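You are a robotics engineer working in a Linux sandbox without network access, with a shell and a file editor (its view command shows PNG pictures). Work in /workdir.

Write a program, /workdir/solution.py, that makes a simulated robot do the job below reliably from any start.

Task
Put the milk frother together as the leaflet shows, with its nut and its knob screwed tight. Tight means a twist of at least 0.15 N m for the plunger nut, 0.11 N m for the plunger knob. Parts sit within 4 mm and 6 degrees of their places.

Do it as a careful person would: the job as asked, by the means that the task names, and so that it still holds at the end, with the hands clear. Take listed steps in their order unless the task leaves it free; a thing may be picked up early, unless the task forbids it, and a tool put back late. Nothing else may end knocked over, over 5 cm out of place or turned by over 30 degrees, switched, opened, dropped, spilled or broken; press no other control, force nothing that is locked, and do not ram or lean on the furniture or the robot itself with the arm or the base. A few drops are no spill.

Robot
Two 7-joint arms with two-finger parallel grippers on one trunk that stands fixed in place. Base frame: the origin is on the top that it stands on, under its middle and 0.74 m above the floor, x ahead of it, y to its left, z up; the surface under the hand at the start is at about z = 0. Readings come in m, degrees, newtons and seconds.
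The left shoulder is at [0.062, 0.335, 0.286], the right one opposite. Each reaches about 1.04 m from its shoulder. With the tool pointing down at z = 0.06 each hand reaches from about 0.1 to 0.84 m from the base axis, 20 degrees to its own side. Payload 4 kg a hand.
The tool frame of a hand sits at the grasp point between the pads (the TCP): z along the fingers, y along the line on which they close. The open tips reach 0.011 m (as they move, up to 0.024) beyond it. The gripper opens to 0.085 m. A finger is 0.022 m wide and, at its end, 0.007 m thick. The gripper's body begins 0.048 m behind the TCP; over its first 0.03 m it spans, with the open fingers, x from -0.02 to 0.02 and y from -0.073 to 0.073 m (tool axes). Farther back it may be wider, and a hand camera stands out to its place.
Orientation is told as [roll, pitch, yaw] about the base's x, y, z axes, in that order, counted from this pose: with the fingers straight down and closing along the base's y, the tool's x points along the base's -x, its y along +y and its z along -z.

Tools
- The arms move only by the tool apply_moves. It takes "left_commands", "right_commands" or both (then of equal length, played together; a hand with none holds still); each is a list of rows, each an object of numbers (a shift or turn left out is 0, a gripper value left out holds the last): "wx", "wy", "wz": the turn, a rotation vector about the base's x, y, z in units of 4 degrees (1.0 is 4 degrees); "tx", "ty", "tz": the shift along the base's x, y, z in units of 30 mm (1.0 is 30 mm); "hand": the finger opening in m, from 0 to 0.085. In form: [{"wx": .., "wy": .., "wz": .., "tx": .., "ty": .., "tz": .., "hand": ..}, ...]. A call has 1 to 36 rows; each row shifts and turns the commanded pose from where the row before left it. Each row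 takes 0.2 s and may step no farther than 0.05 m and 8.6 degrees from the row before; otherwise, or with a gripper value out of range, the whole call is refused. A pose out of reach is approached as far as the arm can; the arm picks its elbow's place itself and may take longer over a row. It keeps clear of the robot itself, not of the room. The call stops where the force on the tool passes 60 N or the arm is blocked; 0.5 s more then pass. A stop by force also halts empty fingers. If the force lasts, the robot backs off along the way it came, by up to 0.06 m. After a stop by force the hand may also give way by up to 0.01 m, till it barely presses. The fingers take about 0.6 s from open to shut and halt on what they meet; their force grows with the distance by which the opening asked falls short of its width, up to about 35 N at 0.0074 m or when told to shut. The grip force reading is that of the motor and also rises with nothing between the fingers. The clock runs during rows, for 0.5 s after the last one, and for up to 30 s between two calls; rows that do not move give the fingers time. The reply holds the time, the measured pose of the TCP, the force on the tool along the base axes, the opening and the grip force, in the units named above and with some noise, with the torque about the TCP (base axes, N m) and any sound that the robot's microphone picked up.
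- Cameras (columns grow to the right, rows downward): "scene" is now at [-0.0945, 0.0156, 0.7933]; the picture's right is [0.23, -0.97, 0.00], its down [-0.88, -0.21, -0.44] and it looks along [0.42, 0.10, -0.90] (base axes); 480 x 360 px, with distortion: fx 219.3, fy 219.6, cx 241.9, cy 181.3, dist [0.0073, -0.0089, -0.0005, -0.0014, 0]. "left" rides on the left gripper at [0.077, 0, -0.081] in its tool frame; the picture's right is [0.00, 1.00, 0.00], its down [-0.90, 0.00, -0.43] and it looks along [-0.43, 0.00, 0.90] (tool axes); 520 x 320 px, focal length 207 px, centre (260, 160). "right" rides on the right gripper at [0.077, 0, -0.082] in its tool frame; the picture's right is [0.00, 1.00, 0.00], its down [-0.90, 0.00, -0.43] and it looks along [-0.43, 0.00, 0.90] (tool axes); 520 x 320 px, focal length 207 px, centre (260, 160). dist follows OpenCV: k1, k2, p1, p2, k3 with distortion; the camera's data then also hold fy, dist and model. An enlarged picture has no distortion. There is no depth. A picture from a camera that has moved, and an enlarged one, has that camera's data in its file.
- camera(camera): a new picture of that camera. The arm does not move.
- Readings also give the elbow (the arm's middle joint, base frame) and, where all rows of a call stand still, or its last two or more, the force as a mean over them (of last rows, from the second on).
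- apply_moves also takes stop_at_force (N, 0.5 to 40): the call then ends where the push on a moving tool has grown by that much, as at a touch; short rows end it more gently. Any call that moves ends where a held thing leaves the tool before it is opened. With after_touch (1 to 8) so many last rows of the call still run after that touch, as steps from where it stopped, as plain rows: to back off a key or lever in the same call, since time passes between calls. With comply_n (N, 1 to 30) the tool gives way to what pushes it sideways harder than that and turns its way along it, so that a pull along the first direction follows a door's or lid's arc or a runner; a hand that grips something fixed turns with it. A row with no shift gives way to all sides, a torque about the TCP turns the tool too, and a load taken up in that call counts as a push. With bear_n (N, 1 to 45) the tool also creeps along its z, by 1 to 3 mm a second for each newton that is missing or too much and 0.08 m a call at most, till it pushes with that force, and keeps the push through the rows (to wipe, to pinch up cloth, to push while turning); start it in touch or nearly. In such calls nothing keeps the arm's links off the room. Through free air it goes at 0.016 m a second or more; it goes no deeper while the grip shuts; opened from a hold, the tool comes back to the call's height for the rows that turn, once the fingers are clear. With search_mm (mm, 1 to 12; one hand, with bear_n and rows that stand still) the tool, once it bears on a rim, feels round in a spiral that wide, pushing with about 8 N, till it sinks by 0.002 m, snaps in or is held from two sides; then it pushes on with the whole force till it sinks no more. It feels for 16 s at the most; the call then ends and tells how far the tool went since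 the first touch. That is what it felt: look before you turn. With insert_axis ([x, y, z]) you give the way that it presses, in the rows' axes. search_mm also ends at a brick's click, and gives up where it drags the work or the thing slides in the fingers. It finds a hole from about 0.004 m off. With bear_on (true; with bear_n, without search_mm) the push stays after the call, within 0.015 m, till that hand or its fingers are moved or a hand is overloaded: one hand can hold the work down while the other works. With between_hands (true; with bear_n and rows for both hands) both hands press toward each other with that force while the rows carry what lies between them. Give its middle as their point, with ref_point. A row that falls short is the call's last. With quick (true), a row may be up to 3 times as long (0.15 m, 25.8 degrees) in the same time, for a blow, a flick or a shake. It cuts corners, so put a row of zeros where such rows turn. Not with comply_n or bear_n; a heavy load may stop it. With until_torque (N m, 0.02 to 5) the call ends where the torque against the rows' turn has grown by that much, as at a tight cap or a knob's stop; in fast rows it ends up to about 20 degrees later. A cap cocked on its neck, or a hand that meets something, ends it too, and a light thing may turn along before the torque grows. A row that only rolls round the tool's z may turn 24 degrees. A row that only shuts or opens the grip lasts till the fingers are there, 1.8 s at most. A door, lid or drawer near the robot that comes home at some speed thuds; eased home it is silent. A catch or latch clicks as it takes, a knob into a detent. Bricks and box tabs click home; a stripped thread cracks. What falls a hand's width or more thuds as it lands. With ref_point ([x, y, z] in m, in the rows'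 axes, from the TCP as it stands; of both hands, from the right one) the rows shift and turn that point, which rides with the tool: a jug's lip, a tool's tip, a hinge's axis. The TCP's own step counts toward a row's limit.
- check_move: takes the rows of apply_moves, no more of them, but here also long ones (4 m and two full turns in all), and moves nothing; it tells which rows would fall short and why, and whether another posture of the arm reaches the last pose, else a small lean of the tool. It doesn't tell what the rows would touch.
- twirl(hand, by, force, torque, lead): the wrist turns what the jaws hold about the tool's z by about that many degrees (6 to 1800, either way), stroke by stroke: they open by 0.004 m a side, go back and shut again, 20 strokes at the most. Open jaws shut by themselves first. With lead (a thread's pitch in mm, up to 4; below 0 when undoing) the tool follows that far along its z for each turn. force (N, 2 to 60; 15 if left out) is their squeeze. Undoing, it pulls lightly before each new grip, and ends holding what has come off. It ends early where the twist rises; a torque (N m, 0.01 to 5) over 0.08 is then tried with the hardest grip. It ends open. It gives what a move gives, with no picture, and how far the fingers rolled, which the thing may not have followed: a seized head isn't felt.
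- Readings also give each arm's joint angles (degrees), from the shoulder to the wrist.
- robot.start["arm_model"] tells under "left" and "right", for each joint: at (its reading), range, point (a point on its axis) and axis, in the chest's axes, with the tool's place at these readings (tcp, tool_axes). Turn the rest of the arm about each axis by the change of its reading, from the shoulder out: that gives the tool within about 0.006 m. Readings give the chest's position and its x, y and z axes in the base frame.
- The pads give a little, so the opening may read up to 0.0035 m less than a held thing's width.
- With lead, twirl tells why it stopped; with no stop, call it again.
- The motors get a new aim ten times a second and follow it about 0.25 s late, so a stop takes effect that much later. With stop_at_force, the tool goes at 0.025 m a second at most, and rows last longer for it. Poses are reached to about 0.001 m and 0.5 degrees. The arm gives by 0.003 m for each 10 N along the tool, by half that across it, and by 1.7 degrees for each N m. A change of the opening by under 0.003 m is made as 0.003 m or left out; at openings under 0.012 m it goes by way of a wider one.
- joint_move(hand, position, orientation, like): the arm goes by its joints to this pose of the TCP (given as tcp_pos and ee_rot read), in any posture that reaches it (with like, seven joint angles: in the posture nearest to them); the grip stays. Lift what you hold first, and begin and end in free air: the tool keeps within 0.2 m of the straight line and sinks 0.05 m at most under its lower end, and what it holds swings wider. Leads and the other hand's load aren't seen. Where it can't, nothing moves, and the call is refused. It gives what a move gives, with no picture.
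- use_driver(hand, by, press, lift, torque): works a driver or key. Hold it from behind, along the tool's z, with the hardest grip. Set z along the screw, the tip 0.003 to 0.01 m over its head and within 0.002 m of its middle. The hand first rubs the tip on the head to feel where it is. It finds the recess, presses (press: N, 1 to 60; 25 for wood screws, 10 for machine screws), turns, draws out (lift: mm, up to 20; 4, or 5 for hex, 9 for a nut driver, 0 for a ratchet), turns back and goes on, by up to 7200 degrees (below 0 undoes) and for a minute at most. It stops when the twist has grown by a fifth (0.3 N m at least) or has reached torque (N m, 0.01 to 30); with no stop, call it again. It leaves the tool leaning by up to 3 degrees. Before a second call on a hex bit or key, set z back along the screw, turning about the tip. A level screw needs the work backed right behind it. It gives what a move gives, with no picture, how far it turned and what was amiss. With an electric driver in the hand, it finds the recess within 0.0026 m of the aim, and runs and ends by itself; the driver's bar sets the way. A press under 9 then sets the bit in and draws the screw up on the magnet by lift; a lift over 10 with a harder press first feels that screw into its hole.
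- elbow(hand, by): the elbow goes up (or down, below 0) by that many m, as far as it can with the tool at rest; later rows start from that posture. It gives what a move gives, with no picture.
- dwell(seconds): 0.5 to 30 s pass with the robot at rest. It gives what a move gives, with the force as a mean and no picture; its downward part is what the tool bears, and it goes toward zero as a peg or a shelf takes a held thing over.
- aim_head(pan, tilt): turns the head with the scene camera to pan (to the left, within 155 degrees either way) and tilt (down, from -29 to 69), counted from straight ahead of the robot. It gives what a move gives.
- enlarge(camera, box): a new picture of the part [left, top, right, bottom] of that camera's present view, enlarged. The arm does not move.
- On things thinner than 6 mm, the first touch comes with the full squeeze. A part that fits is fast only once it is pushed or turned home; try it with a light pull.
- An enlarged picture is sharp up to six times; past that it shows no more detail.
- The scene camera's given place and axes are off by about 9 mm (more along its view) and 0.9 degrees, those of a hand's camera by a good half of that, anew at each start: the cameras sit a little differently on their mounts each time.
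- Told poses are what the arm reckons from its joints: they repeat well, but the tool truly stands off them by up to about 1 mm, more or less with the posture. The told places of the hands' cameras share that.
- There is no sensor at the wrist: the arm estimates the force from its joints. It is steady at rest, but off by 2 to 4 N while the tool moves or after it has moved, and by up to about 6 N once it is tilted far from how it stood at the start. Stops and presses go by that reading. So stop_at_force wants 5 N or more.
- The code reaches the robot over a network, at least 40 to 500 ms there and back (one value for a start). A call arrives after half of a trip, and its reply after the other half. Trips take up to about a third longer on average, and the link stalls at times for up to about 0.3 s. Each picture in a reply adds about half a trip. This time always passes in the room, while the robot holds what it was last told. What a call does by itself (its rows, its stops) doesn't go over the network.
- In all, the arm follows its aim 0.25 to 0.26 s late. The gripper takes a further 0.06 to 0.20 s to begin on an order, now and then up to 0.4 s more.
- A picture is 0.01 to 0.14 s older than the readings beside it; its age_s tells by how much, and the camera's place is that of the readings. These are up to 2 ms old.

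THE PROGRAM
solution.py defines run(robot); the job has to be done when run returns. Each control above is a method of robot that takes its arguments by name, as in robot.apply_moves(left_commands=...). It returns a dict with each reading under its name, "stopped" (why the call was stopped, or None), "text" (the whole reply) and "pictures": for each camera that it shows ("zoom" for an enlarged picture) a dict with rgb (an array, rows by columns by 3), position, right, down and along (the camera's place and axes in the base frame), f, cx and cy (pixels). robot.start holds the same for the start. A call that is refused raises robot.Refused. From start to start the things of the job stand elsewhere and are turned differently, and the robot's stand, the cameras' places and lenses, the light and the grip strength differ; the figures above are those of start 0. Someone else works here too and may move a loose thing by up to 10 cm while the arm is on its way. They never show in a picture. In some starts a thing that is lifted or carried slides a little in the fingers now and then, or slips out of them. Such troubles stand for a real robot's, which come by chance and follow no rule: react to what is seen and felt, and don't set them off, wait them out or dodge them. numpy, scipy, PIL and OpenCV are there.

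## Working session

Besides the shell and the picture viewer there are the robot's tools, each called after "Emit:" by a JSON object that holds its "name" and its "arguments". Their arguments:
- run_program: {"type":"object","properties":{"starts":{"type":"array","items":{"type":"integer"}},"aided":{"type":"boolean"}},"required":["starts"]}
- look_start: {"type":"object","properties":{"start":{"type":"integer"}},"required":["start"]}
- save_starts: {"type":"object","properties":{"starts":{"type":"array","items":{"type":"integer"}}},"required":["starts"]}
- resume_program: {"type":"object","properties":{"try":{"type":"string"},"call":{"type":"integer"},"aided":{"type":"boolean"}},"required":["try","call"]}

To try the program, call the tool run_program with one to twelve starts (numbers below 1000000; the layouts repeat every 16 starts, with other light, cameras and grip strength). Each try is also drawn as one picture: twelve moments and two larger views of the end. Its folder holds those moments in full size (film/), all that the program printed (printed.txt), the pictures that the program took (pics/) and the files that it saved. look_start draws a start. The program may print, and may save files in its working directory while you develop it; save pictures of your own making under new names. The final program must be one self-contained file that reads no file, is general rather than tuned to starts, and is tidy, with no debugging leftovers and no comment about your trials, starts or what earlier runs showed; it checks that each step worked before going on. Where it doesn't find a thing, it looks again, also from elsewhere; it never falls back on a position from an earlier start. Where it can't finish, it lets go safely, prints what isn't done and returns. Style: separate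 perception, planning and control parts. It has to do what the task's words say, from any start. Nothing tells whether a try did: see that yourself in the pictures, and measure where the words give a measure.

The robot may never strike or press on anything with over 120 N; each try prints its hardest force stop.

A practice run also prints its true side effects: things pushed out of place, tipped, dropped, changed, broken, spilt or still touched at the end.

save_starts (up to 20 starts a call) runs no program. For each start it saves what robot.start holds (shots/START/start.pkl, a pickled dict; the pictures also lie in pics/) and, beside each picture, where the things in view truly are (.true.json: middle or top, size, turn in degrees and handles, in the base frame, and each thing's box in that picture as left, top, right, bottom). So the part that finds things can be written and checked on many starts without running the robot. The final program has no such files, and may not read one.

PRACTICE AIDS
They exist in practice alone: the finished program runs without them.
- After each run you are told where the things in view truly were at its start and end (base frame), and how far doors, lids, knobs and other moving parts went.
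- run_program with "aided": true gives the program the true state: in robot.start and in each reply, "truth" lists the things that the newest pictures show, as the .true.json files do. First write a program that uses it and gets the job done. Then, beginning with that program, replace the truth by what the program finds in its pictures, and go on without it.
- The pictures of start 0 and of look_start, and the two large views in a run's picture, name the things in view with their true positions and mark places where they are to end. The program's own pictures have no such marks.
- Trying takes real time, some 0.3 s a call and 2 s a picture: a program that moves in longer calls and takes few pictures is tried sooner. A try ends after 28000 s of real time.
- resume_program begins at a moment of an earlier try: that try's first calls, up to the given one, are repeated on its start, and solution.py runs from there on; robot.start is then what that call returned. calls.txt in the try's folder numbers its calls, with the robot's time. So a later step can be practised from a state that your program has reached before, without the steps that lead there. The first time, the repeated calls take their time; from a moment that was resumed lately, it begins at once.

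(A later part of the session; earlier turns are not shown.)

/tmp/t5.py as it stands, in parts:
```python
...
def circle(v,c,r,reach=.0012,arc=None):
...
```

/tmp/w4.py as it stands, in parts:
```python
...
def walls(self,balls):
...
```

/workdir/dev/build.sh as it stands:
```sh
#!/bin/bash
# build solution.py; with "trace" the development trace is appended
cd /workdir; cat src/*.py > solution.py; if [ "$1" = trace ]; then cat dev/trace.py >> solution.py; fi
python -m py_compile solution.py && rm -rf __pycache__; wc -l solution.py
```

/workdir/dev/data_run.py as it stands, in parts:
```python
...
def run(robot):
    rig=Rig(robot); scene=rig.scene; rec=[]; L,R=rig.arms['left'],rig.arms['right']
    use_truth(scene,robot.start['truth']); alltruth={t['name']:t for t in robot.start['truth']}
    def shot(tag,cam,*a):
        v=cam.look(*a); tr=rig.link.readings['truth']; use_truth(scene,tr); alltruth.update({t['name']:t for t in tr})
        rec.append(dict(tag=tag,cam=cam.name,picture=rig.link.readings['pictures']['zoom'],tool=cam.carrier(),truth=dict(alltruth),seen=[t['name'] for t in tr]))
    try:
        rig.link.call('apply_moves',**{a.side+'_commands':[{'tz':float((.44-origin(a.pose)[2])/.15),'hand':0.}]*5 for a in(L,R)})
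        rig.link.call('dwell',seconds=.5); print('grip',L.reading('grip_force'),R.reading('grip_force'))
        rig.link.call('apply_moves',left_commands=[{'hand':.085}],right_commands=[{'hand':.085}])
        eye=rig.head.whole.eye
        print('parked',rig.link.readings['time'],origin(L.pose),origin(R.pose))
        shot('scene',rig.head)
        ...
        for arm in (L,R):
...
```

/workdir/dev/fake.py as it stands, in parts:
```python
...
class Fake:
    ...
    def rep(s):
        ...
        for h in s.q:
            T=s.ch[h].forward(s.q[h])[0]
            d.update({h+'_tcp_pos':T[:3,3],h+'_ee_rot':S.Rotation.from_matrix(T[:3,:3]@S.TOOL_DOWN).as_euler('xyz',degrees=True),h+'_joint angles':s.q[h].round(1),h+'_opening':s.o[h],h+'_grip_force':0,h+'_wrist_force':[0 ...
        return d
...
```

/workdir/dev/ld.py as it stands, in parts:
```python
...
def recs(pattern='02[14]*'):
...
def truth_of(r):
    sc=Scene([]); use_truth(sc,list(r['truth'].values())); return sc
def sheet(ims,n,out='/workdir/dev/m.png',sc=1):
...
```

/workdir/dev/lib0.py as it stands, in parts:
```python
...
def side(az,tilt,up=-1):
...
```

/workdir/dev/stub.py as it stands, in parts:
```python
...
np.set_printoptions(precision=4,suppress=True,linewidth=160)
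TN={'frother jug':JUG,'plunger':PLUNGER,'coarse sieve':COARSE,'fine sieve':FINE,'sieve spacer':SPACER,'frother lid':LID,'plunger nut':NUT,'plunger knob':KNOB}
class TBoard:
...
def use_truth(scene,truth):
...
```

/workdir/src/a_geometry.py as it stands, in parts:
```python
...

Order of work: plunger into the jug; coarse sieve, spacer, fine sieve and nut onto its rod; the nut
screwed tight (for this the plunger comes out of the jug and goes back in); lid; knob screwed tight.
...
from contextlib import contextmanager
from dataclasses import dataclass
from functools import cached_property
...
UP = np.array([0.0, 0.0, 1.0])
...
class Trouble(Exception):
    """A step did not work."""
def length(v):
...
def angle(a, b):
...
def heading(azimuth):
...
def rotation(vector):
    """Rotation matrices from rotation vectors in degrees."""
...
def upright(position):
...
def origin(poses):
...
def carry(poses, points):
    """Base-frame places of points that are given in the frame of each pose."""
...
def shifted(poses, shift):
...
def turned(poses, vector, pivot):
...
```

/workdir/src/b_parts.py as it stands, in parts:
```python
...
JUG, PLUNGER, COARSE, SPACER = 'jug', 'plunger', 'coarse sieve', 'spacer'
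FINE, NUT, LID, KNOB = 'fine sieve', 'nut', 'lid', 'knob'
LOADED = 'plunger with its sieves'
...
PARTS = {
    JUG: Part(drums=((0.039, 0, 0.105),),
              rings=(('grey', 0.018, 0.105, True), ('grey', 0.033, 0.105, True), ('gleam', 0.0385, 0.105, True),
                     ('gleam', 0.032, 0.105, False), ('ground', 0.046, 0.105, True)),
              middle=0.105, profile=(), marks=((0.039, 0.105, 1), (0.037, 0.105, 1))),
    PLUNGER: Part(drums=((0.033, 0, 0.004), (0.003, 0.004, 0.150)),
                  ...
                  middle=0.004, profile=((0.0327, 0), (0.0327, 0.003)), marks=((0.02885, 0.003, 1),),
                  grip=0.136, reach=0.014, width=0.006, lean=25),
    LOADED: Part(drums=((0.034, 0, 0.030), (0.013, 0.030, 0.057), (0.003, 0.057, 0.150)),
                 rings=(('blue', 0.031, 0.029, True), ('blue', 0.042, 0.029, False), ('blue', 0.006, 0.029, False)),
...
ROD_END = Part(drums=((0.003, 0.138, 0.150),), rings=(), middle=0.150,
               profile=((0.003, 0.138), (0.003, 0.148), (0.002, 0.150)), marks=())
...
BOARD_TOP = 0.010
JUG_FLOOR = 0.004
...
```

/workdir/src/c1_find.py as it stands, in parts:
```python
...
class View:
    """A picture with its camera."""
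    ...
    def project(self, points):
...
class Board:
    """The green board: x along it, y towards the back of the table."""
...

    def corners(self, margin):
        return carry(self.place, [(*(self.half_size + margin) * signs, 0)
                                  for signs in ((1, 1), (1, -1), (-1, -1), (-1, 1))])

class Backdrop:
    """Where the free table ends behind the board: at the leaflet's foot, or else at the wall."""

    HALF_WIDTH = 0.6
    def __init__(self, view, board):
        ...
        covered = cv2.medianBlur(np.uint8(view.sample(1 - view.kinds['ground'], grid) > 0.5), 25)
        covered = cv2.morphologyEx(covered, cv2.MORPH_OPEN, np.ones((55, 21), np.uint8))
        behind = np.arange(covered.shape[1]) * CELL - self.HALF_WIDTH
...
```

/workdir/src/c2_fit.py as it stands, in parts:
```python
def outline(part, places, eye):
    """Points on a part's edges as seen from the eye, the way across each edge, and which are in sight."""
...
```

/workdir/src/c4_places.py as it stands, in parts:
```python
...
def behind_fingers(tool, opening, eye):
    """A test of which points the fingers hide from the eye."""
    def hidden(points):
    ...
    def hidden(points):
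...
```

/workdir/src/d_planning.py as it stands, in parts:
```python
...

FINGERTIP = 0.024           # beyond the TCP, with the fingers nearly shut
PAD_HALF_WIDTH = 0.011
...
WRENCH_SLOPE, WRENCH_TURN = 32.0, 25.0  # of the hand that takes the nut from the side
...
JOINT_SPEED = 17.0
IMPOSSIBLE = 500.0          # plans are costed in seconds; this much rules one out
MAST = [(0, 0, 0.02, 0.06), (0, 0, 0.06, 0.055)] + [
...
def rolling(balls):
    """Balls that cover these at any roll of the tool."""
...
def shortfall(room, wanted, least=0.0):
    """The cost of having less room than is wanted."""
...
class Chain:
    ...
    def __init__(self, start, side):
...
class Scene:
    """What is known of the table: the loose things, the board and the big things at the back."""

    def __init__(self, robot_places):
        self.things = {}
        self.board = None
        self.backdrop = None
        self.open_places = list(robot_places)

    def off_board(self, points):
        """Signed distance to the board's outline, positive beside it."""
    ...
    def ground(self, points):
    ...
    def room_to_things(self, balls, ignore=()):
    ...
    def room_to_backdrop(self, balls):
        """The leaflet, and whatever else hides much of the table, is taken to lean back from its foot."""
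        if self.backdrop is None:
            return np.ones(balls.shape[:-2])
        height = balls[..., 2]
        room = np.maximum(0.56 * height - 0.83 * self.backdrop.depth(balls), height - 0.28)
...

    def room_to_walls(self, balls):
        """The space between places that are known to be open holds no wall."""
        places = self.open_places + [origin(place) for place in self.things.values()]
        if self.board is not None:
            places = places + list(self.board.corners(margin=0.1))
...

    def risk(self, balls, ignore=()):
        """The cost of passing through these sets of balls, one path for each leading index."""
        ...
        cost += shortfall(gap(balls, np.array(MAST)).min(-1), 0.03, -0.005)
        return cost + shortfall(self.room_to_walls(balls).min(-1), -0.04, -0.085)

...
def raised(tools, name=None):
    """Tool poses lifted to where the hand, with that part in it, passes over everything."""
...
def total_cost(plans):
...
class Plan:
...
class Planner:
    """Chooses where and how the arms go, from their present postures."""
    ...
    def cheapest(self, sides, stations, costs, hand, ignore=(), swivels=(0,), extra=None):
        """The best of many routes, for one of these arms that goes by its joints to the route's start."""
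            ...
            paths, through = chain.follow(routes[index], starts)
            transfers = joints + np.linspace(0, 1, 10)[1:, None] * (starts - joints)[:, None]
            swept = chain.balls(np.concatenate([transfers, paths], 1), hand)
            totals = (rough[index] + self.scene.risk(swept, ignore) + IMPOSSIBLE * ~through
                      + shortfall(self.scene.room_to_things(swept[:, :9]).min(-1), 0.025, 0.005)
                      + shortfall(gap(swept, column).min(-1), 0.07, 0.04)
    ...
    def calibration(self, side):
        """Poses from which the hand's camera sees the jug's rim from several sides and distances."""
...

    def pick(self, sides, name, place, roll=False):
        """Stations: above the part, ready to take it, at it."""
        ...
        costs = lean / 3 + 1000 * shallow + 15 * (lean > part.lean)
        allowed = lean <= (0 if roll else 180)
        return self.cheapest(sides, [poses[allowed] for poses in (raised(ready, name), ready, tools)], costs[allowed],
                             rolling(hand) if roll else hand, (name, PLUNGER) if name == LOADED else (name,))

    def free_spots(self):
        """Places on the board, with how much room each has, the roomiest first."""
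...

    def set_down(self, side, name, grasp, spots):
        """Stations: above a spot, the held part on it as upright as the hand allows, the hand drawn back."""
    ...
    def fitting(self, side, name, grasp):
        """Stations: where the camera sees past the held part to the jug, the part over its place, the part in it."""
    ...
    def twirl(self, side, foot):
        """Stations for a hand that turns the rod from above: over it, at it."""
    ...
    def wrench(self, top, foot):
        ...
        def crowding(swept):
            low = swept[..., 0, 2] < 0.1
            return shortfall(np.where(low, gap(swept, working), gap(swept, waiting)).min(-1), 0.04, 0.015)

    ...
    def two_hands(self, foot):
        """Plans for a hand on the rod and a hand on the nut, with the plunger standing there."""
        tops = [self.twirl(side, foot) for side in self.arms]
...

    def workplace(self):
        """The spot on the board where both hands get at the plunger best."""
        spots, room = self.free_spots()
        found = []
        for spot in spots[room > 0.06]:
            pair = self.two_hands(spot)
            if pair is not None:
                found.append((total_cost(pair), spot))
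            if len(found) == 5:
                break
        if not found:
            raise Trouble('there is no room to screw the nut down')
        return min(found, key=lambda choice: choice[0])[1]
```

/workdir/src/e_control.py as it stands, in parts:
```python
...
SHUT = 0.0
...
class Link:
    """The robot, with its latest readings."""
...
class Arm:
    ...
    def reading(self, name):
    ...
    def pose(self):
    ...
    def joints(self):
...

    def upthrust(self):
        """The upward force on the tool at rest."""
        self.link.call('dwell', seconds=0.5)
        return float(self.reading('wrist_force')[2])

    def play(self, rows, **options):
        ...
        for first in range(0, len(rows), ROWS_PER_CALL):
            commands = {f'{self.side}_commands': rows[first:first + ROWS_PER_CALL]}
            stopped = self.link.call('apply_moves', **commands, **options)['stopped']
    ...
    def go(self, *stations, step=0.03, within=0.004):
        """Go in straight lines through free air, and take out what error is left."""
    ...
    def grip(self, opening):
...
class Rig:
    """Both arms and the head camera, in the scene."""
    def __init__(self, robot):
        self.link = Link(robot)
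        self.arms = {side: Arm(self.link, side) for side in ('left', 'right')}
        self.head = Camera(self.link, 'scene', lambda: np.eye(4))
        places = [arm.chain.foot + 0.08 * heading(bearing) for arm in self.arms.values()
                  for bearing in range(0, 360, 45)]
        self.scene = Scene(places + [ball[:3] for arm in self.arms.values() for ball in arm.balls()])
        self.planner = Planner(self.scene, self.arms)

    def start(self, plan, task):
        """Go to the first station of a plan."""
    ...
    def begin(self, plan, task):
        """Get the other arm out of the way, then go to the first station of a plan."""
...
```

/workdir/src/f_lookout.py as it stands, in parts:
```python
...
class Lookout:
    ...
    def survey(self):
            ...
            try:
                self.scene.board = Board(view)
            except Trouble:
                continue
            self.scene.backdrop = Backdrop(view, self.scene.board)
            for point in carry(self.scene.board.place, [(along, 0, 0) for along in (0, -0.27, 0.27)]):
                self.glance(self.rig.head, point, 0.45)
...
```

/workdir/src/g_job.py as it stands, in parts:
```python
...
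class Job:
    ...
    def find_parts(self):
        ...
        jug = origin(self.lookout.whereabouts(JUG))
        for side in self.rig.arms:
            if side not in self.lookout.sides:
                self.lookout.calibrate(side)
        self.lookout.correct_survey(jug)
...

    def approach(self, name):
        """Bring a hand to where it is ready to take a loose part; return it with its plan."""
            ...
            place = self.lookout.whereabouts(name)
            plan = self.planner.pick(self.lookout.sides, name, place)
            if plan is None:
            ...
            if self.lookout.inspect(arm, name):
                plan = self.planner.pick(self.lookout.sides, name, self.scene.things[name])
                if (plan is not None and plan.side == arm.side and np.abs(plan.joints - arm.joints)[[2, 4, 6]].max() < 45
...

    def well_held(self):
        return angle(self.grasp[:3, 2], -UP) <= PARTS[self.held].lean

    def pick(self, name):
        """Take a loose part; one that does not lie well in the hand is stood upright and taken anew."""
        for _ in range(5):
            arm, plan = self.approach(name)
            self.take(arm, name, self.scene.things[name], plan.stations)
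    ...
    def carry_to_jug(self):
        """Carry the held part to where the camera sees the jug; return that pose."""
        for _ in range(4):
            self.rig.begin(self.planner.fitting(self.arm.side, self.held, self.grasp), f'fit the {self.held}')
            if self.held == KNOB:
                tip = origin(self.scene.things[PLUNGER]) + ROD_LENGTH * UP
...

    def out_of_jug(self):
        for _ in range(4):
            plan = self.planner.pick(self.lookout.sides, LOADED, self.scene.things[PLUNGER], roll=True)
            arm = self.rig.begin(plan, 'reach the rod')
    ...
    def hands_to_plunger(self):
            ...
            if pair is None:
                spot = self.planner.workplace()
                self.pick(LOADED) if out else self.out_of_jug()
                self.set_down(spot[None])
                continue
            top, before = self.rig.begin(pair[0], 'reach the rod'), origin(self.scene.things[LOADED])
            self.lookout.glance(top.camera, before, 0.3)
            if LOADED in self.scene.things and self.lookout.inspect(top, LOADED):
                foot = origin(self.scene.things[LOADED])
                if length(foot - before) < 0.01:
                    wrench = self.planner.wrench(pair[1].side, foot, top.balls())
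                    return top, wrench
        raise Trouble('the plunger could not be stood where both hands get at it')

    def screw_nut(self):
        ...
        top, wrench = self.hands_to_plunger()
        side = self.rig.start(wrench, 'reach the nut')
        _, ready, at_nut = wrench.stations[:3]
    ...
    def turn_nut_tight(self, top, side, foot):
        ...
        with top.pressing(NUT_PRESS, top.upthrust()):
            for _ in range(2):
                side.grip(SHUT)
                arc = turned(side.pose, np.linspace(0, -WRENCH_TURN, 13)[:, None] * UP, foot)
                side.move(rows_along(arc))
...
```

View /workdir/dev/m.png

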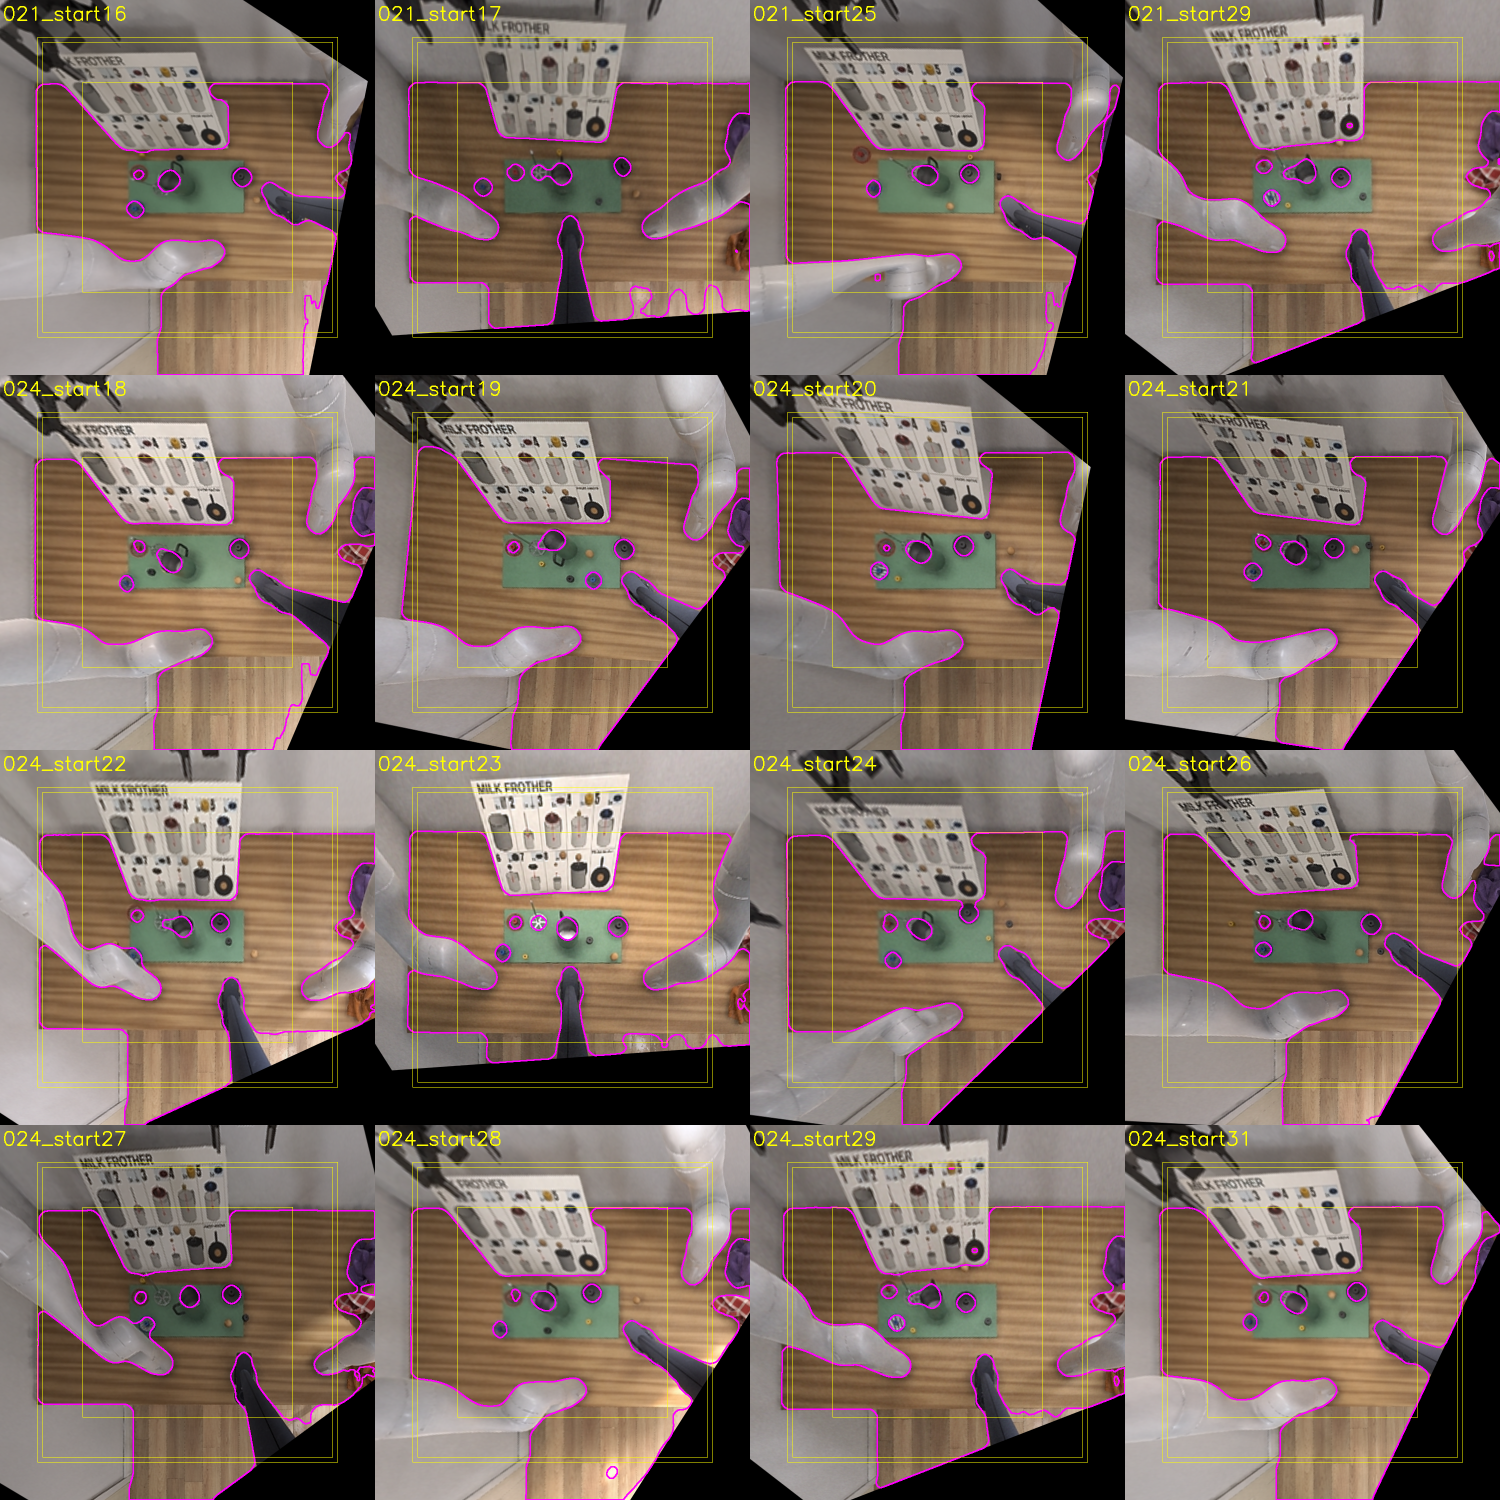

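```bash
cd /workdir && python - <<'EOF'
p='src/d_planning.py'; s=open(p).read()
s=s.replace('''    def __init__(self, robot_places):
        self.things = {}
        self.board = None
        self.backdrop = None
        self.open_places = list(robot_places)
''','''    def __init__(self):
        self.things = {}
        self.board = self.backdrop = self.walls = None

    def lay_out(self, board, backdrop, robot):
        """No wall stands between the bare stretches of the table and the robot's balls."""
        self.board, self.backdrop = board, backdrop
        beside = robot[:, None, :3] + (robot[:, None, 3:] + 0.06) * heading(np.arange(0, 360, 45))
        self.walls = ConvexHull(np.r_[backdrop.bare, beside.reshape(-1, 3)][:, :2]).equations
''')
s=s.replace('''        if self.backdrop is None:
            return np.ones(balls.shape[:-2])
''','')
a=s.index("    def room_to_walls"); b=s.index("    def risk(")
s=s[:a]+'''    def room_to_walls(self, balls):
        return -(balls[..., :2] @ self.walls[:, :2].T + self.walls[:, 2] + balls[..., 3:]).max((-1, -2))

'''+s[b:]
s=s.replace("shortfall(self.room_to_walls(balls).min(-1), -0.04, -0.085)","shortfall(self.room_to_walls(bulk).min(-1), 0.055, 0.02)")
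a=s.index("    def free_spots"); b=s.index("    def set_down")
s=s[:a]+'''    def free_spots(self, reach=0.18):
        """Level places up to so far along the board, with how much room each has, the roomiest first."""
        spots = carry(self.scene.board.place, [(along, across, 0) for along in np.arange(-reach, reach + 0.01, 0.03)
                                               for across in (-0.06, 0, 0.06)])
        spots = spots[np.abs(self.scene.off_board(spots) - 0.01) > 0.048]
        spots[:, 2] = self.scene.ground(spots)
        room = self.scene.room_to_things(np.c_[spots + 0.005 * UP, np.zeros(len(spots))][:, None], (LOADED,))
        order = np.argsort(-room)
        return spots[order], room[order]

'''+s[b:]
a=s.index("    def workplace")
s=s[:a]+'''    def workplace(self):
        """A spot where both hands get at the plunger well, on the board if that may be."""
        spots, room = self.free_spots(0.3)
        best, least = None, np.inf
        for spot in sorted(spots[room > 0.05], key=lambda spot: -spot[2]):
            pair = self.two_hands(spot)
            cost = np.inf if pair is None else total_cost(pair) + 10 * (spot[2] < BOARD_TOP)
            if cost < least:
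                best, least = spot, cost
            if least < 15:
                break
        if best is None:
            raise Trouble('there is no room to screw the nut down')
        return best


'''
open(p,'w').write(s)
p='src/c1_find.py'; s=open(p).read()
s=s.replace('''        covered = cv2.morphologyEx(covered, cv2.MORPH_OPEN''','''        self.bare = grid[::5, ::5][covered[::5, ::5] == 0]
        covered = cv2.morphologyEx(covered, cv2.MORPH_OPEN''')
a=s.index("\n    def corners(self"); b=s.index("\n\nclass Backdrop")
s=s[:a]+s[b:]
open(p,'w').write(s)
p='src/e_control.py'; s=open(p).read()
s=s.replace('''        places = [arm.chain.foot + 0.08 * heading(bearing) for arm in self.arms.values()
                  for bearing in range(0, 360, 45)]
        self.scene = Scene(places + [ball[:3] for arm in self.arms.values() for ball in arm.balls()])
        self.planner = Planner(self.scene, self.arms)
''','''        self.scene = Scene()
        self.planner = Planner(self.scene, self.arms)

    def balls(self):
        feet = [(*arm.chain.foot, 0.13) for arm in self.arms.values()]
        return np.concatenate([feet] + [arm.balls() for arm in self.arms.values()])
''')
open(p,'w').write(s)
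p='src/f_lookout.py'; s=open(p).read()
s=s.replace('''                self.scene.board = Board(view)
            except Trouble:
                continue
            self.scene.backdrop = Backdrop(view, self.scene.board)
''','''                board = Board(view)
            except Trouble:
                continue
            self.scene.lay_out(board, Backdrop(view, board), self.rig.balls())
''')
s=s.replace("for point in carry(self.scene.board.place, [(along, 0, 0) for along in (0, -0.27, 0.27)]):","for point in carry(board.place, [(along, 0, 0) for along in (0, -0.27, 0.27)]):")
open(p,'w').write(s)
p='dev/ld.py'; s=open(p).read(); s=s.replace("Scene([])","Scene()"); open(p,'w').write(s)
EOF
cat > dev/plan_test.py <<'EOF'
exec(open('/workdir/dev/ld.py').read())
sys.path.insert(0,'/workdir/dev'); import fake
HEAD={int(n.split('start')[1])%16:[r for r in rec if r['cam']=='scene'][0]['picture'] for n,rec in recs()}
for k in sys.argv[1:]:
    F=fake.Fake(k); rig=Rig(F); sc=rig.scene; P=rig.planner; use_truth(sc,F.start['truth']); t=time.time(); out=[]
    try:
        for a in rig.arms.values(): a.go(shifted(a.pose,(.38-origin(a.pose)[2])*UP))
        v=View(HEAD.get(int(k),F.start['pictures']['scene'])); b=Board(v); tb=sc.board.place; sc.lay_out(b,Backdrop(v,b),rig.balls())
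        sc.board.place=sc.backdrop.place=shifted(b.place,origin(tb)-origin(b.place))
        for s in rig.arms:
            p=P.calibration(s); a=rig.begin(p,'cal'); a.go(*p.stations); out.append('cal %.0f'%p.cost)
        for n in (PLUNGER,COARSE,SPACER,FINE,NUT,LOADED,LID,KNOB):
            if n==LOADED:
                t0=time.time(); spot=P.workplace(); p=P.pick(rig.arms,LOADED,sc.things[PLUNGER],roll=True); a=rig.begin(p,'out'); g=np.linalg.inv(p.stations[-1])@sc.things.pop(PLUNGER)
                p2=P.set_down(a.side,LOADED,g,spot[None]); rig.begin(p2,'down'); sc.things[LOADED]=upright(spot)
                top,w=P.two_hands(spot); T=rig.begin(top,'top'); S=rig.start(w,'side'); S.go(*w.stations[1:]); S.go(w.stations[0])
                out.append('\n     nut: spot %s out %.0f down %.0f top %s %.0f side %.0f %s cpu %.0f\n    '%(((spot-origin(sc.board.place))[:2]@sc.board.place[:2,:2]).round(2),p.cost,p2.cost,top.side,top.cost,w.cost,w.joints.round(),time.time()-t0))
            if n not in sc.things: out.append(n+' unseen'); continue
            p=P.pick(rig.arms,n,sc.things[n]); a=rig.begin(p,n); g=np.linalg.inv(p.stations[-1])@sc.things.pop(n)
            if n==KNOB:
                q=P.set_down(a.side,n,g@pose(0*UP,rotation([0,70,0])),P.free_spots()[0][:12:2]); out.append('(down %s)'%(q and '%.0f'%q.cost))
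            q=P.fitting(a.side,n,g); rig.begin(q,'fit '+n)
            out.append('%s %s %.0f/%.0f%s'%(n[:6],a.side[0],p.cost,q.cost,' lean %.0f'%angle(g[:3,2],-UP) if angle(g[:3,2],-UP)>1 else ''))
            if n in(PLUNGER,LOADED): sc.things[PLUNGER]=upright(origin(sc.things[JUG])+JUG_FLOOR*UP)
    except Trouble as e: out.append('TROUBLE '+str(e))
    print(k,' | '.join(out),'cpu %.0f'%(time.time()-t),'t',round(F.t),flush=True)
EOF
dev/build.sh; (python dev/plan_test.py 0 1 2 3 4 5 6 7 > /tmp/a.txt 2>&1 &  python dev/plan_test.py 8 9 10 11 12 13 14 15 > /tmp/b.txt 2>&1; wait); cat /tmp/a.txt /tmp/b.txt
```

```text
1773 solution.py
0 cal 11 | cal 12 | plunge l 2/2 | coarse l 2/2 | spacer l 3/2 | fine s l 3/3 | nut r 11/0 lean 20 | TROUBLE no way was found to down cpu 26 t 89
1 cal 4 | cal 9 | plunge r 2/1 | coarse r 2/2 | spacer l 4/1 | fine s l 17/3 lean 30 | nut l 3/1 | 
     nut: spot [0.18 0.  ] out 1 down 2 top left 2 side 26 [ -9.  35.   0. 102. -26.  97. -21.] cpu 28
     | plunge l 0/2 | lid l 3/3 | (down 47) | knob l 25/4 lean 10 cpu 45 t 124
2 cal 10 | cal 9 | plunge r 2/2 | coarse l 3/2 | spacer l 6/1 lean 10 | fine s l 2/2 | nut l 3/1 | 
     nut: spot [-0.3 -0. ] out 1 down 2 top left 2 side 6 [77. 43.  0. 84. 80. 43. 68.] cpu 31
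     | plunge l 1/2 | lid r 1/2 | (down 73) | knob r 3/2 cpu 45 t 118
3 cal 9 | cal 9 | plunge l 2/2 | coarse l 3/2 | spacer l 5/1 lean 10 | fine s r 3/1 | nut r 7/1 lean 10 | 
     nut: spot [-0.09  0.06] out 1 down 2 top right 1 side 4 [-40.  26.   0. 119. -49.  79. -30.] cpu 30
     | plunge r 1/3 | lid r 6/2 | (down 37) | knob r 3/1 cpu 47 t 117
4 cal 9 | cal 9 | plunge r 2/1 | coarse l 3/2 | spacer l 6/2 | fine s l 2/2 | nut l 2/2 | 
     nut: spot [-0.3  0. ] out 1 down 2 top left 1 side 8 [75. 41.  0. 89. 88. 37. 65.] cpu 24
     | plunge l 1/2 | lid l 2/1 | (down 25) | knob l 3/2 cpu 41 t 122
5 cal 14 | cal 8 | plunge r 2/1 | coarse l 3/2 | spacer l 2/2 | fine s l 3/2 | nut l 3/2 | 
     nut: spot [-0.3  -0.06] out 1 down 3 top left 1 side 15 [ 42.  41.   0.  88. -88.  36. -66.] cpu 16
     | plunge l 1/3 | lid r 6/2 | (down 78) | knob r 3/3 cpu 31 t 136
6 cal 13 | cal 9 | plunge l 3/3 | coarse l 8/3 lean 10 | spacer unseen | fine s l 24/2 lean 30 | nut r 2/2 | TROUBLE no way was found to down cpu 21 t 88
7 cal 6 | cal 7 | plunge r 1/1 | coarse r 2/2 | spacer r 9/1 lean 10 | fine s l 21/2 lean 35 | nut l 5/1 lean 10 | 
     nut: spot [0.12 0.06] out 0 down 1 top left 0 side 22 [-10.  34.   0. 104. -37.  91. -28.] cpu 20
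     | plunge l 0/2 | lid l 2/2 | (down 39) | knob l 13/3 cpu 37 t 126
8 cal 20 | cal 9 | plunge r 2/1 | coarse l 3/2 | spacer l 2/2 | fine s l 5/3 | nut l 2/2 | 
     nut: spot [-0.3  -0.06] out 1 down 3 top left 2 side 15 [ 42.  41.   0.  88. -88.  36. -66.] cpu 18
     | plunge l 1/3 | lid r 2/2 | (down 75) | knob l 5/3 cpu 36 t 145
9 cal 4 | cal 9 | plunge r 2/1 | coarse l 2/3 | spacer r 4/1 | fine s l 1/3 | nut l 2/2 | 
     nut: spot [-0.18 -0.06] out 1 down 2 top left 0 side 16 [ 30.  53.   0.  63. -61.  77. -68.] cpu 28
     | plunge l 0/3 | lid l 1/1 | (down 29) | knob r 11/1 cpu 45 t 137
10 cal 10 | cal 9 | plunge l 3/2 | coarse l 3/2 | spacer l 3/2 | fine s l 2/2 | nut r 11/2 | TROUBLE no way was found to down cpu 9 t 93
11 cal 13 | cal 9 | plunge l 2/3 | coarse l 8/4 lean 10 | spacer l 5/7 | fine s l 18/2 lean 30 | nut r 3/2 | TROUBLE no way was found to down cpu 13 t 92
12 cal 9 | cal 9 | plunge r 2/1 | coarse l 3/2 | spacer r 2/1 | fine s l 1/2 | nut r 5/2 | 
     nut: spot [-0.12  0.06] out 1 down 13 top right 1 side 6 [-40.  26.   0. 119. -52.  77. -32.] cpu 8
     | plunge l 4/1 | lid r 2/1 | (down 53) | knob l 6/2 cpu 27 t 142
13 cal 12 | cal 9 | plunge l 3/2 | coarse l 8/2 lean 10 | spacer l 30/1 lean 35 | fine s l 14/1 lean 30 | nut r 2/2 | 
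     nut: spot [ 0.18 -0.06] out 1 down 2 top right 1 side 7 [  9.  61. -50.  64.  -5. 105. -59.] cpu 9
     | plunge r 0/1 | lid r 2/1 | (down 31) | knob r 6/1 cpu 27 t 114
14 cal 10 | cal 9 | plunge l 3/2 | coarse l 3/3 | spacer l 2/2 | fine s l 6/2 lean 10 | nut l 1/2 | 
     nut: spot [-0.3   0.06] out 1 down 2 top left 1 side 18 [ 36.  41.   0.  89. -86.  40. -64.] cpu 14
     | plunge l 1/3 | lid l 1/1 | (down 22) | knob r 3/2 cpu 30 t 134
15 cal 10 | cal 9 | plunge r 2/1 | coarse l 3/2 | spacer r 10/1 lean 10 | fine s l 2/3 | nut r 2/1 | 
     nut: spot [-0.12  0.06] out 1 down 10 top right 1 side 4 [-40.  26.   0. 119. -53.  76. -32.] cpu 7
     | plunge l 4/1 | lid r 2/2 | (down 78) | knob l 5/1 cpu 26 t 145
```

```bash
cd /workdir && python - <<'EOF'
p='src/d_planning.py'; s=open(p).read()
s=s.replace("def pick(self, sides, name, place, roll=False):","def pick(self, sides, name, place):")
s=s.replace('''        allowed = lean <= (0 if roll else 180)
        return self.cheapest(sides, [poses[allowed] for poses in (raised(ready, name), ready, tools)], costs[allowed],
                             rolling(hand) if roll else hand, (name, PLUNGER) if name == LOADED else (name,))
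''','''        return self.cheapest(sides, [raised(ready, name), ready, tools], costs, hand,
                             (name, PLUNGER) if name == LOADED else (name,))
''')
a=s.index("    def workplace")
s=s[:a]+'''    def workplace(self, place):
        """An arm to carry the plunger from that place, and a spot where both hands get at it well."""
        carriers = [side for side in self.arms if self.pick([side], LOADED, place) is not None]
        spots, room = self.free_spots(0.3)
        best, least = None, np.inf
        for spot in sorted(spots[room > 0.05], key=lambda spot: -spot[2]):
            pair = self.two_hands(spot)
            cost = np.inf if pair is None else total_cost(pair) + 10 * (spot[2] < BOARD_TOP)
            carrier = self.pick(carriers, LOADED, upright(spot)) if cost < least else None
            if carrier is not None and cost + carrier.cost < least:
                best, least = (carrier.side, spot), cost + carrier.cost
            if least < 20:
                break
        if best is None:
            raise Trouble('there is no room to screw the nut down')
        return best


'''
open(p,'w').write(s)
p='src/b_parts.py'; s=open(p).read()
s=s.replace("grip=0.136, reach=0.014, width=0.006, lean=25),\n    COARSE","grip=0.136, reach=0.014, width=0.006, lean=12),\n    COARSE")
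open(p,'w').write(s)
p='src/g_job.py'; s=open(p).read()
s=s.replace('''    def approach(self, name):''','''    def approach(self, name, sides):''')
s=s.replace("plan = self.planner.pick(self.lookout.sides, name, place)","plan = self.planner.pick(sides, name, place)")
s=s.replace("plan = self.planner.pick(self.lookout.sides, name, self.scene.things[name])","plan = self.planner.pick(sides, name, self.scene.things[name])")
s=s.replace("    def pick(self, name):","    def pick(self, name, sides=SIDES):")
s=s.replace("self.approach(name)","self.approach(name, sides)")
s=s.replace("    def out_of_jug(self):","    def out_of_jug(self, side):")
s=s.replace("self.planner.pick(self.lookout.sides, LOADED, self.scene.things[PLUNGER], roll=True)","self.planner.pick([side], LOADED, self.scene.things[PLUNGER])")
s=s.replace('''                spot = self.planner.workplace()
                self.pick(LOADED) if out else self.out_of_jug()
''','''                side, spot = self.planner.workplace(self.scene.things[LOADED if out else PLUNGER])
                self.pick(LOADED, [side]) if out else self.out_of_jug(side)
''')
s=s.replace('''                foot = origin(self.scene.things[LOADED])
                if length(foot - before) < 0.01:
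                    wrench = self.planner.wrench(pair[1].side, foot, top.balls())
                    return top, wrench
''','''                shift = origin(self.scene.things[LOADED]) - before
                if length(shift) < 0.008:
                    return top, replace(pair[1], stations=shifted(pair[1].stations, shift))
''')
s=s.replace('''            for _ in range(2):
                side.grip(SHUT)
                arc = turned(side.pose, np.linspace(0, -WRENCH_TURN, 13)[:, None] * UP, foot)''','''            for _ in range(4):
                side.grip(SHUT)
                arc = turned(side.pose, np.linspace(0, -WRENCH_TURN, 7)[:, None] * UP, foot)''')
s=s.replace("for side in self.rig.arms:","for side in SIDES:")
open(p,'w').write(s)
p='src/a_geometry.py'; s=open(p).read()
s=s.replace("import dataclass","import dataclass, replace"); open(p,'w').write(s)
p='src/d_planning.py'; s=open(p).read()
s=s.replace("FINGERTIP = 0.024 ","SIDES = ('left', 'right')\nFINGERTIP = 0.024 "); open(p,'w').write(s)
p='src/e_control.py'; s=open(p).read()
s=s.replace("for side in ('left', 'right')}","for side in SIDES}"); open(p,'w').write(s)
p='dev/plan_test.py'; s=open(p).read()
s=s.replace("spot=P.workplace(); p=P.pick(rig.arms,LOADED,sc.things[PLUNGER],roll=True)","sd,spot=P.workplace(sc.things[PLUNGER]); p=P.pick([sd],LOADED,sc.things[PLUNGER])"); open(p,'w').write(s)
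EOF
cat > dev/trace.py <<'EOF'


# ---- development trace (never part of the final program)
import time as _time, traceback as _tb, pickle as _pickle
np.set_printoptions(precision=4, suppress=True, linewidth=200)
_TN = {'frother jug': JUG, 'plunger': PLUNGER, 'coarse sieve': COARSE, 'fine sieve': FINE, 'sieve spacer': SPACER,
       'frother lid': LID, 'plunger nut': NUT, 'plunger knob': KNOB}
_S = dict(n=0, t=0.0, depth=0, truth={}, f=None, pics=[], link=None, seen=set())


def _log(*a):
    if _S['f'] is None:
        _S['f'] = open('trace.txt', 'w')
    print('%4d %6.1f ' % (_S['n'], _S['t']) + '  ' * _S['depth'] + ' '.join(str(x) for x in a), file=_S['f'], flush=True)


def _pose(T):
    return '%s tilt %.1f' % ((origin(T) * 1000).round(1), angle(T[:3, 2], UP))


def _brief(x):
    if isinstance(x, np.ndarray):
        return _pose(x) if x.shape == (4, 4) else str((x * 1000).round(1)) if x.shape == (3,) else 'array%s' % (x.shape,)
    if isinstance(x, (float, np.floating)):
        return '%.4g' % x
    if isinstance(x, (tuple, list)):
        return '(' + ', '.join(_brief(y) for y in x) + ')'
    if isinstance(x, Arm):
        return x.side
    if isinstance(x, Part):
        return next((n for n, p in PARTS.items() if p is x), 'rod end')
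    if isinstance(x, Plan):
        return 'Plan(%s %.0f %s)' % (x.side, x.cost, x.joints.round())
    if isinstance(x, (str, bool, int, np.bool_)) or x is None:
        return str(x)
    return '.'


_call = Link.call


def _traced_call(self, control, **k):
    r = _call(self, control, **k)
    _S['n'] += 1
    _S['t'] = r.get('time', _S['t'])
    _S['link'] = self
    tr = r.get('truth')
    if tr:
        for t in (tr['things'] if isinstance(tr, dict) else tr):
            old = _S['truth'].get(t['name'])
            _S['truth'][t['name']] = t
            if old is None or length(np.array(old['centre']) - t['centre']) > 0.0015 or abs(old['yaw'] - t['yaw']) > 1.5:
                _log('      * truth', t['name'], t['centre'], t['yaw'], t['size'])
    if r.get('stopped') or r.get('sound') or 'sound' in r.get('text', '').lower():
        side = next((s for s in SIDES if s + '_commands' in k), k.get('hand', 'left'))
        _log('   ! stopped:', r.get('stopped'), '| z %.4f' % r[side + '_tcp_pos'][2], 'F', r[side + '_wrist_force'],
             [l for l in r['text'].split('\n') if 'sound' in l.lower()])
    if control == 'enlarge':
        _S['pics'].append((_S['n'], k['camera'], r['pictures']['zoom']))
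    return r


Link.call = _traced_call


def _wrap(cls, name, quiet=False):
    f = getattr(cls, name)

    def g(self, *a, **k):
        if not quiet:
            _log('>', name, *[_brief(x) for x in a])
        _S['depth'] += 1
        t0 = _time.process_time()
        try:
            r = f(self, *a, **k)
        except Trouble as e:
            _log('TROUBLE', e)
            raise
        finally:
            _S['depth'] -= 1
        if isinstance(self, Arm):
            _log('.', name, self.side, *[_brief(x) for x in a[-1:]], '->', _brief(r), '| at', _pose(self.pose), 'open %.4f' % self.opening,
                 'grip', self.reading('grip_force'), 'F', self.reading('wrist_force'), 'q', self.joints.round())
        elif r is not None or quiet:
            _log('<', name, *([_brief(x) for x in a] if quiet else []), '->', _brief(r), 'cpu %.1f' % (_time.process_time() - t0))
        return r
    setattr(cls, name, g)


for _n in [n for n in vars(Job) if not n.startswith('_') and n not in ('steps', 'well_held') and callable(getattr(Job, n))]:
    _wrap(Job, _n)
for _n in [n for n in vars(Lookout) if n.startswith(('see_', 'inspect', 'visit', 'calibrate', 'doubt', 'survey', 'glance', 'nut_gap'))]:
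    _wrap(Lookout, _n)
for _n in ('go', 'touch', 'swing', 'grip', 'spin', 'upthrust'):
    _wrap(Arm, _n, True)
for _n in ('rest', 'workplace'):
    _wrap(Planner, _n, True)
_start = Rig.start


def _traced_start(self, plan, task):
    _log('start', task, _brief(plan))
    return _start(self, plan, task)


Rig.start = _traced_start
_glance = Lookout.glance


def _traced_glance(self, *a):
    _glance(self, *a)
    _log('     leads', {n: [(round(float(s), 2), (m[:2] * 1000).round().astype(int).tolist()) for s, m in sorted(l, key=lambda x: -x[0])[:2]]
                        for n, l in self.leads.items()})


Lookout.glance = _traced_glance


def _overlay(view, part, place, score, hidden=None):
    im = np.ascontiguousarray(view.rgb[:, :, ::-1]).clip(0, 255).astype(np.uint8)
    points, _, seen = outline(part, place, view.eye)
    if hidden is not None:
        seen = seen & ~hidden(points)
    for p in view.project(points[seen]):
        if np.abs(p).max() < 5000:
            cv2.circle(im, (int(p[0] * 16), int(p[1] * 16)), 16, (255, 0, 255), -1, cv2.LINE_AA, 4)
    cv2.putText(im, '%d %s %.2f' % (_S['n'], _brief(part), score), (3, 18), 0, .6, (0, 255, 255), 1)
    k = 0
    while (_S['n'], k) in _S['seen']:
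        k += 1
    _S['seen'].add((_S['n'], k))
    _S.setdefault('ims', []).append(cv2.resize(im, (390, 240), interpolation=cv2.INTER_AREA))


def _true(name):
    t = next((t for n, t in _S['truth'].items() if _TN.get(n) == name), None)
    return 'truth centre %s yaw %s' % (t['centre'], t['yaw']) if t else ''


_lying, _held, _standing, _rim = lying_place, held_place, standing_place, fit_rim


def lying_place(view, name, middle):
    place, score = _lying(view, name, middle)
    _log('  lying', name, _pose(place), 'score %.2f' % score, _true(name))
    _overlay(view, PARTS[name], place, score)
    return place, score


def held_place(view, part, place, tool, opening):
    found, score = _held(view, part, place, tool, opening)
    _log('  held', _brief(part), _pose(found), 'in tool', _pose(np.linalg.inv(tool) @ found), 'moved',
         ((origin(found) - origin(place)) * 1000).round(1), 'score %.2f' % score, _true(_brief(part)))
    _overlay(view, part, found, score, behind_fingers(tool, opening, view.eye))
    return found, score


def standing_place(views, part, foot, across, along, hidden=None):
    found, score = _standing(views, part, foot, across, along, hidden)
    _log('  standing', _brief(part), _brief(found), 'moved', _brief(found - foot), 'score %.2f' % score,
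         _true(PLUNGER if part is ROD_END else _brief(part)))
    for view in views:
        _overlay(view, part, upright(found), score, hidden)
    return found, score


def fit_rim(views, middles, play):
    mount, rim, share = _rim(views, middles, play)
    _log('  rim', _brief(rim), 'share %.2f' % share, 'mount', _brief(origin(mount)), _true(JUG))
    return mount, rim, share


_run = run


def run(robot):
    try:
        _run(robot)
    except Exception:
        _log(_tb.format_exc())
        print(_tb.format_exc()[-900:])
    ims = _S.get('ims', [])
    for first in range(0, len(ims), 20):
        page = ims[first:first + 20]
        page += [page[0] * 0] * (-len(page) % 4)
        cv2.imwrite('fits%d.jpg' % (first // 20), np.vstack([np.hstack(page[i:i + 4]) for i in range(0, len(page), 4)]))
    print('calls', _S['n'], 'time', _S['t'], 'cpu %.0f' % _time.process_time())
EOF
dev/build.sh trace; (python dev/plan_test.py 0 6 > /tmp/a.txt 2>&1 &  python dev/plan_test.py 10 11 > /tmp/b.txt 2>&1; wait); cat /tmp/a.txt /tmp/b.txt
```

```text
1961 solution.py
0 cal 11 | cal 12 | plunge l 2/2 | coarse l 2/2 | spacer l 3/2 | fine s l 3/3 | nut r 11/0 lean 20 | 
     nut: spot [-0.18 -0.06] out 2 down 2 top left 2 side 19 [ 35.  65.   0.  36. -59.  84. -81.] cpu 24
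     | plunge l 0/2 | lid l 2/2 | (down 37) | knob r 5/8 cpu 39 t 140
Traceback (most recent call last):
  File "/workdir/dev/plan_test.py", line 16, in <module>
    top,w=P.two_hands(spot); T=rig.begin(top,'top'); S=rig.start(w,'side'); S.go(*w.stations[1:]); S.go(w.stations[0])
    ^^^^^
TypeError: cannot unpack non-iterable NoneType object
10 cal 10 | cal 9 | plunge l 3/2 | coarse l 3/2 | spacer l 3/2 | fine s l 2/2 | nut r 11/2 | 
     nut: spot [-0.18 -0.06] out 3 down 2 top left 1 side 7 [ 36.  59.   0.  50. -61.  76. -77.] cpu 5
     | plunge l 0/2 | lid r 2/3 | (down 53) | knob r 2/2 cpu 20 t 138
11 cal 13 | cal 9 | plunge l 2/3 | coarse l 8/4 lean 10 | spacer l 5/7 | fine s l 18/2 lean 30 | nut r 3/2 | 
     nut: spot [-0.18  0.06] out 3 down 3 top left 2 side 14 [ 41.  57.   0.  54. -61.  74. -75.] cpu 4
     | plunge l 1/2 | lid r 1/2 | (down 74) | knob r 3/3 cpu 17 t 146
```

```bash
cd /workdir && sed -e 's/top,w=P.two_hands(spot); T=rig/exec(open("dev\/dbg_plan.py").read()); print(spot,[a.joints for a in rig.arms.values()]); tops=[P.twirl(s,spot) for s in rig.arms]; Planner.cheapest=dbg_cheapest; [P.wrench(t,spot) for t in tops if t]; sys.exit(); T=rig/' dev/plan_test.py > /tmp/pt.py; python /tmp/pt.py 6
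```

```text
[0.328 0.268 0.01 ] [array([ 12.7,  -3.7,   0. , 109.6,  -0. ,  74.1,  -7.8]), array([29.8,  8.2,  0. , 99. ,  0. , 72.8, 90.2])]
right routes 72 short 14
   postures 0
left routes 72 short 15
   postures 128
    776 {'rough': 0, 'risk': 3, 'thr': 0, 'tr': 0, 'col': 0, 'slack': 5, 'time': 10, 'extra': 759} {'things': 0.045, 'floor': 0.02, 'ceil': 0.013, 'back': 0.06, 'mast': 0.257, 'walls': 0.043} [-81.  28. -25. 120. 149. -78. 148.]
    777 {'rough': 0, 'risk': 6, 'thr': 0, 'tr': 0, 'col': 0, 'slack': 0, 'time': 10, 'extra': 761} {'things': 0.048, 'floor': 0.02, 'ceil': 0.013, 'back': 0.029, 'mast': 0.258, 'walls': 0.024} [-76.  30. -25. 116. 151. -80. 147.]
    797 {'rough': 0, 'risk': 13, 'thr': 0, 'tr': 0, 'col': 0, 'slack': 19, 'time': 10, 'extra': 755} {'things': 0.043, 'floor': 0.02, 'ceil': 0.013, 'back': 0.065, 'mast': 0.257, 'walls': 0.027} [-85.  26. -25. 125. 148. -76. 149.]
```

```bash
cd /workdir && python - <<'EOF'
p='src/d_planning.py'; s=open(p).read()
s=s.replace('''            low = swept[..., 0, 2] < 0.1
''','''            swept = swept[:, TRANSFER_STEPS - 1:]
            low = swept[..., 0, 2] < 0.1
''')
s=s.replace("np.linspace(0, 1, 10)[1:, None]","np.linspace(0, 1, TRANSFER_STEPS + 1)[1:, None]").replace("swept[:, :9]","swept[:, :TRANSFER_STEPS]")
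s=s.replace("IMPOSSIBLE = 500.0 ","TRANSFER_STEPS = 9          # in which a move by the joints is checked\nIMPOSSIBLE = 500.0 ")
open(p,'w').write(s)
p='src/g_job.py'; s=open(p).read()
s=s.replace('''            top, before = self.rig.begin(pair[0], 'reach the rod'), origin(self.scene.things[LOADED])
''','''            before = origin(self.scene.things[LOADED])
            self.rig.begin(pair[1], 'reach the nut')
            top = self.rig.start(self.planner.twirl(pair[0].side, before), 'reach the rod')
''')
s=s.replace("side = self.rig.start(wrench, 'reach the nut')","side = self.rig.arms[wrench.side]")
open(p,'w').write(s)
p='dev/plan_test.py'; s=open(p).read()
s=s.replace("T=rig.begin(top,'top'); S=rig.start(w,'side');","S=rig.begin(w,'side'); T=rig.start(P.twirl(top.side,spot),'top');"); open(p,'w').write(s)
EOF
dev/build.sh trace;  (python dev/plan_test.py 0 1 2 3 4 5 6 7 > /tmp/a.txt 2>&1 &  python dev/plan_test.py 8 9 10 11 12 13 14 15 > /tmp/b.txt 2>&1; wait); cat /tmp/a.txt /tmp/b.txt | grep -E "nut:|TROU|Error|LIMIT"
```

```text
1965 solution.py
     nut: spot [-0.18 -0.06] out 2 down 2 top left 2 side 19 [ 35.  65.   0.  36. -59.  84. -81.] cpu 18
     nut: spot [-0.15  0.06] out 1 down 2 top right 6 side 7 [-27.  32.   0. 107. -31.  92. -24.] cpu 9
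     nut: spot [-0.12  0.06] out 1 down 1 top right 3 side 4 [-24.  46.   0.  78. -39. 101. -38.] cpu 12
     nut: spot [-0.18 -0.06] out 2 down 2 top left 0 side 16 [ 32.  56.   0.  57. -59.  81. -69.] cpu 5
     nut: spot [-0.09  0.06] out 1 down 1 top right 11 side 4 [-20.  45.   0.  79. -38. 101. -36.] cpu 20
     nut: spot [-0.3   0.06] out 1 down 2 top left 1 side 15 [  74.   43.    0.   84. -100.  -44. -112.] cpu 23
     nut: spot [ 0.18 -0.06] out 1 down 2 top left 5 side 8 [ 15.  39.   0.  92. -37.  95. -32.] cpu 11
     nut: spot [-0.12 -0.  ] out 0 down 3 top right 5 side 5 [ -2.  31.  25. 113. -33.  97. -10.] cpu 13
     nut: spot [-0.3   0.06] out 1 down 2 top left 2 side 15 [  74.   43.    0.   84. -100.  -44. -112.] cpu 26
     nut: spot [-0.12  0.06] out 1 down 1 top right 3 side 4 [-42.  24.   0. 124. -55.  74. -31.] cpu 11
     nut: spot [-0.18 -0.06] out 3 down 2 top left 1 side 7 [ 36.  59.   0.  50. -61.  76. -77.] cpu 5
     nut: spot [-0.18  0.06] out 3 down 3 top left 2 side 14 [ 41.  57.   0.  54. -61.  74. -75.] cpu 5
     nut: spot [-0.12  0.06] out 4 down 1 top right 3 side 4 [-24.  46.   0.  78. -39. 101. -38.] cpu 12
     nut: spot [ 0.18 -0.06] out 1 down 2 top right 1 side 7 [  9.  61. -50.  64.  -5. 105. -59.] cpu 14
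     nut: spot [-0.3   0.06] out 1 down 2 top left 1 side 18 [ 36.  41.   0.  89. -86.  40. -64.] cpu 16
     nut: spot [-0.12  0.06] out 3 down 1 top right 4 side 4 [-42.  24.   0. 125. -55.  73. -31.] cpu 11
```

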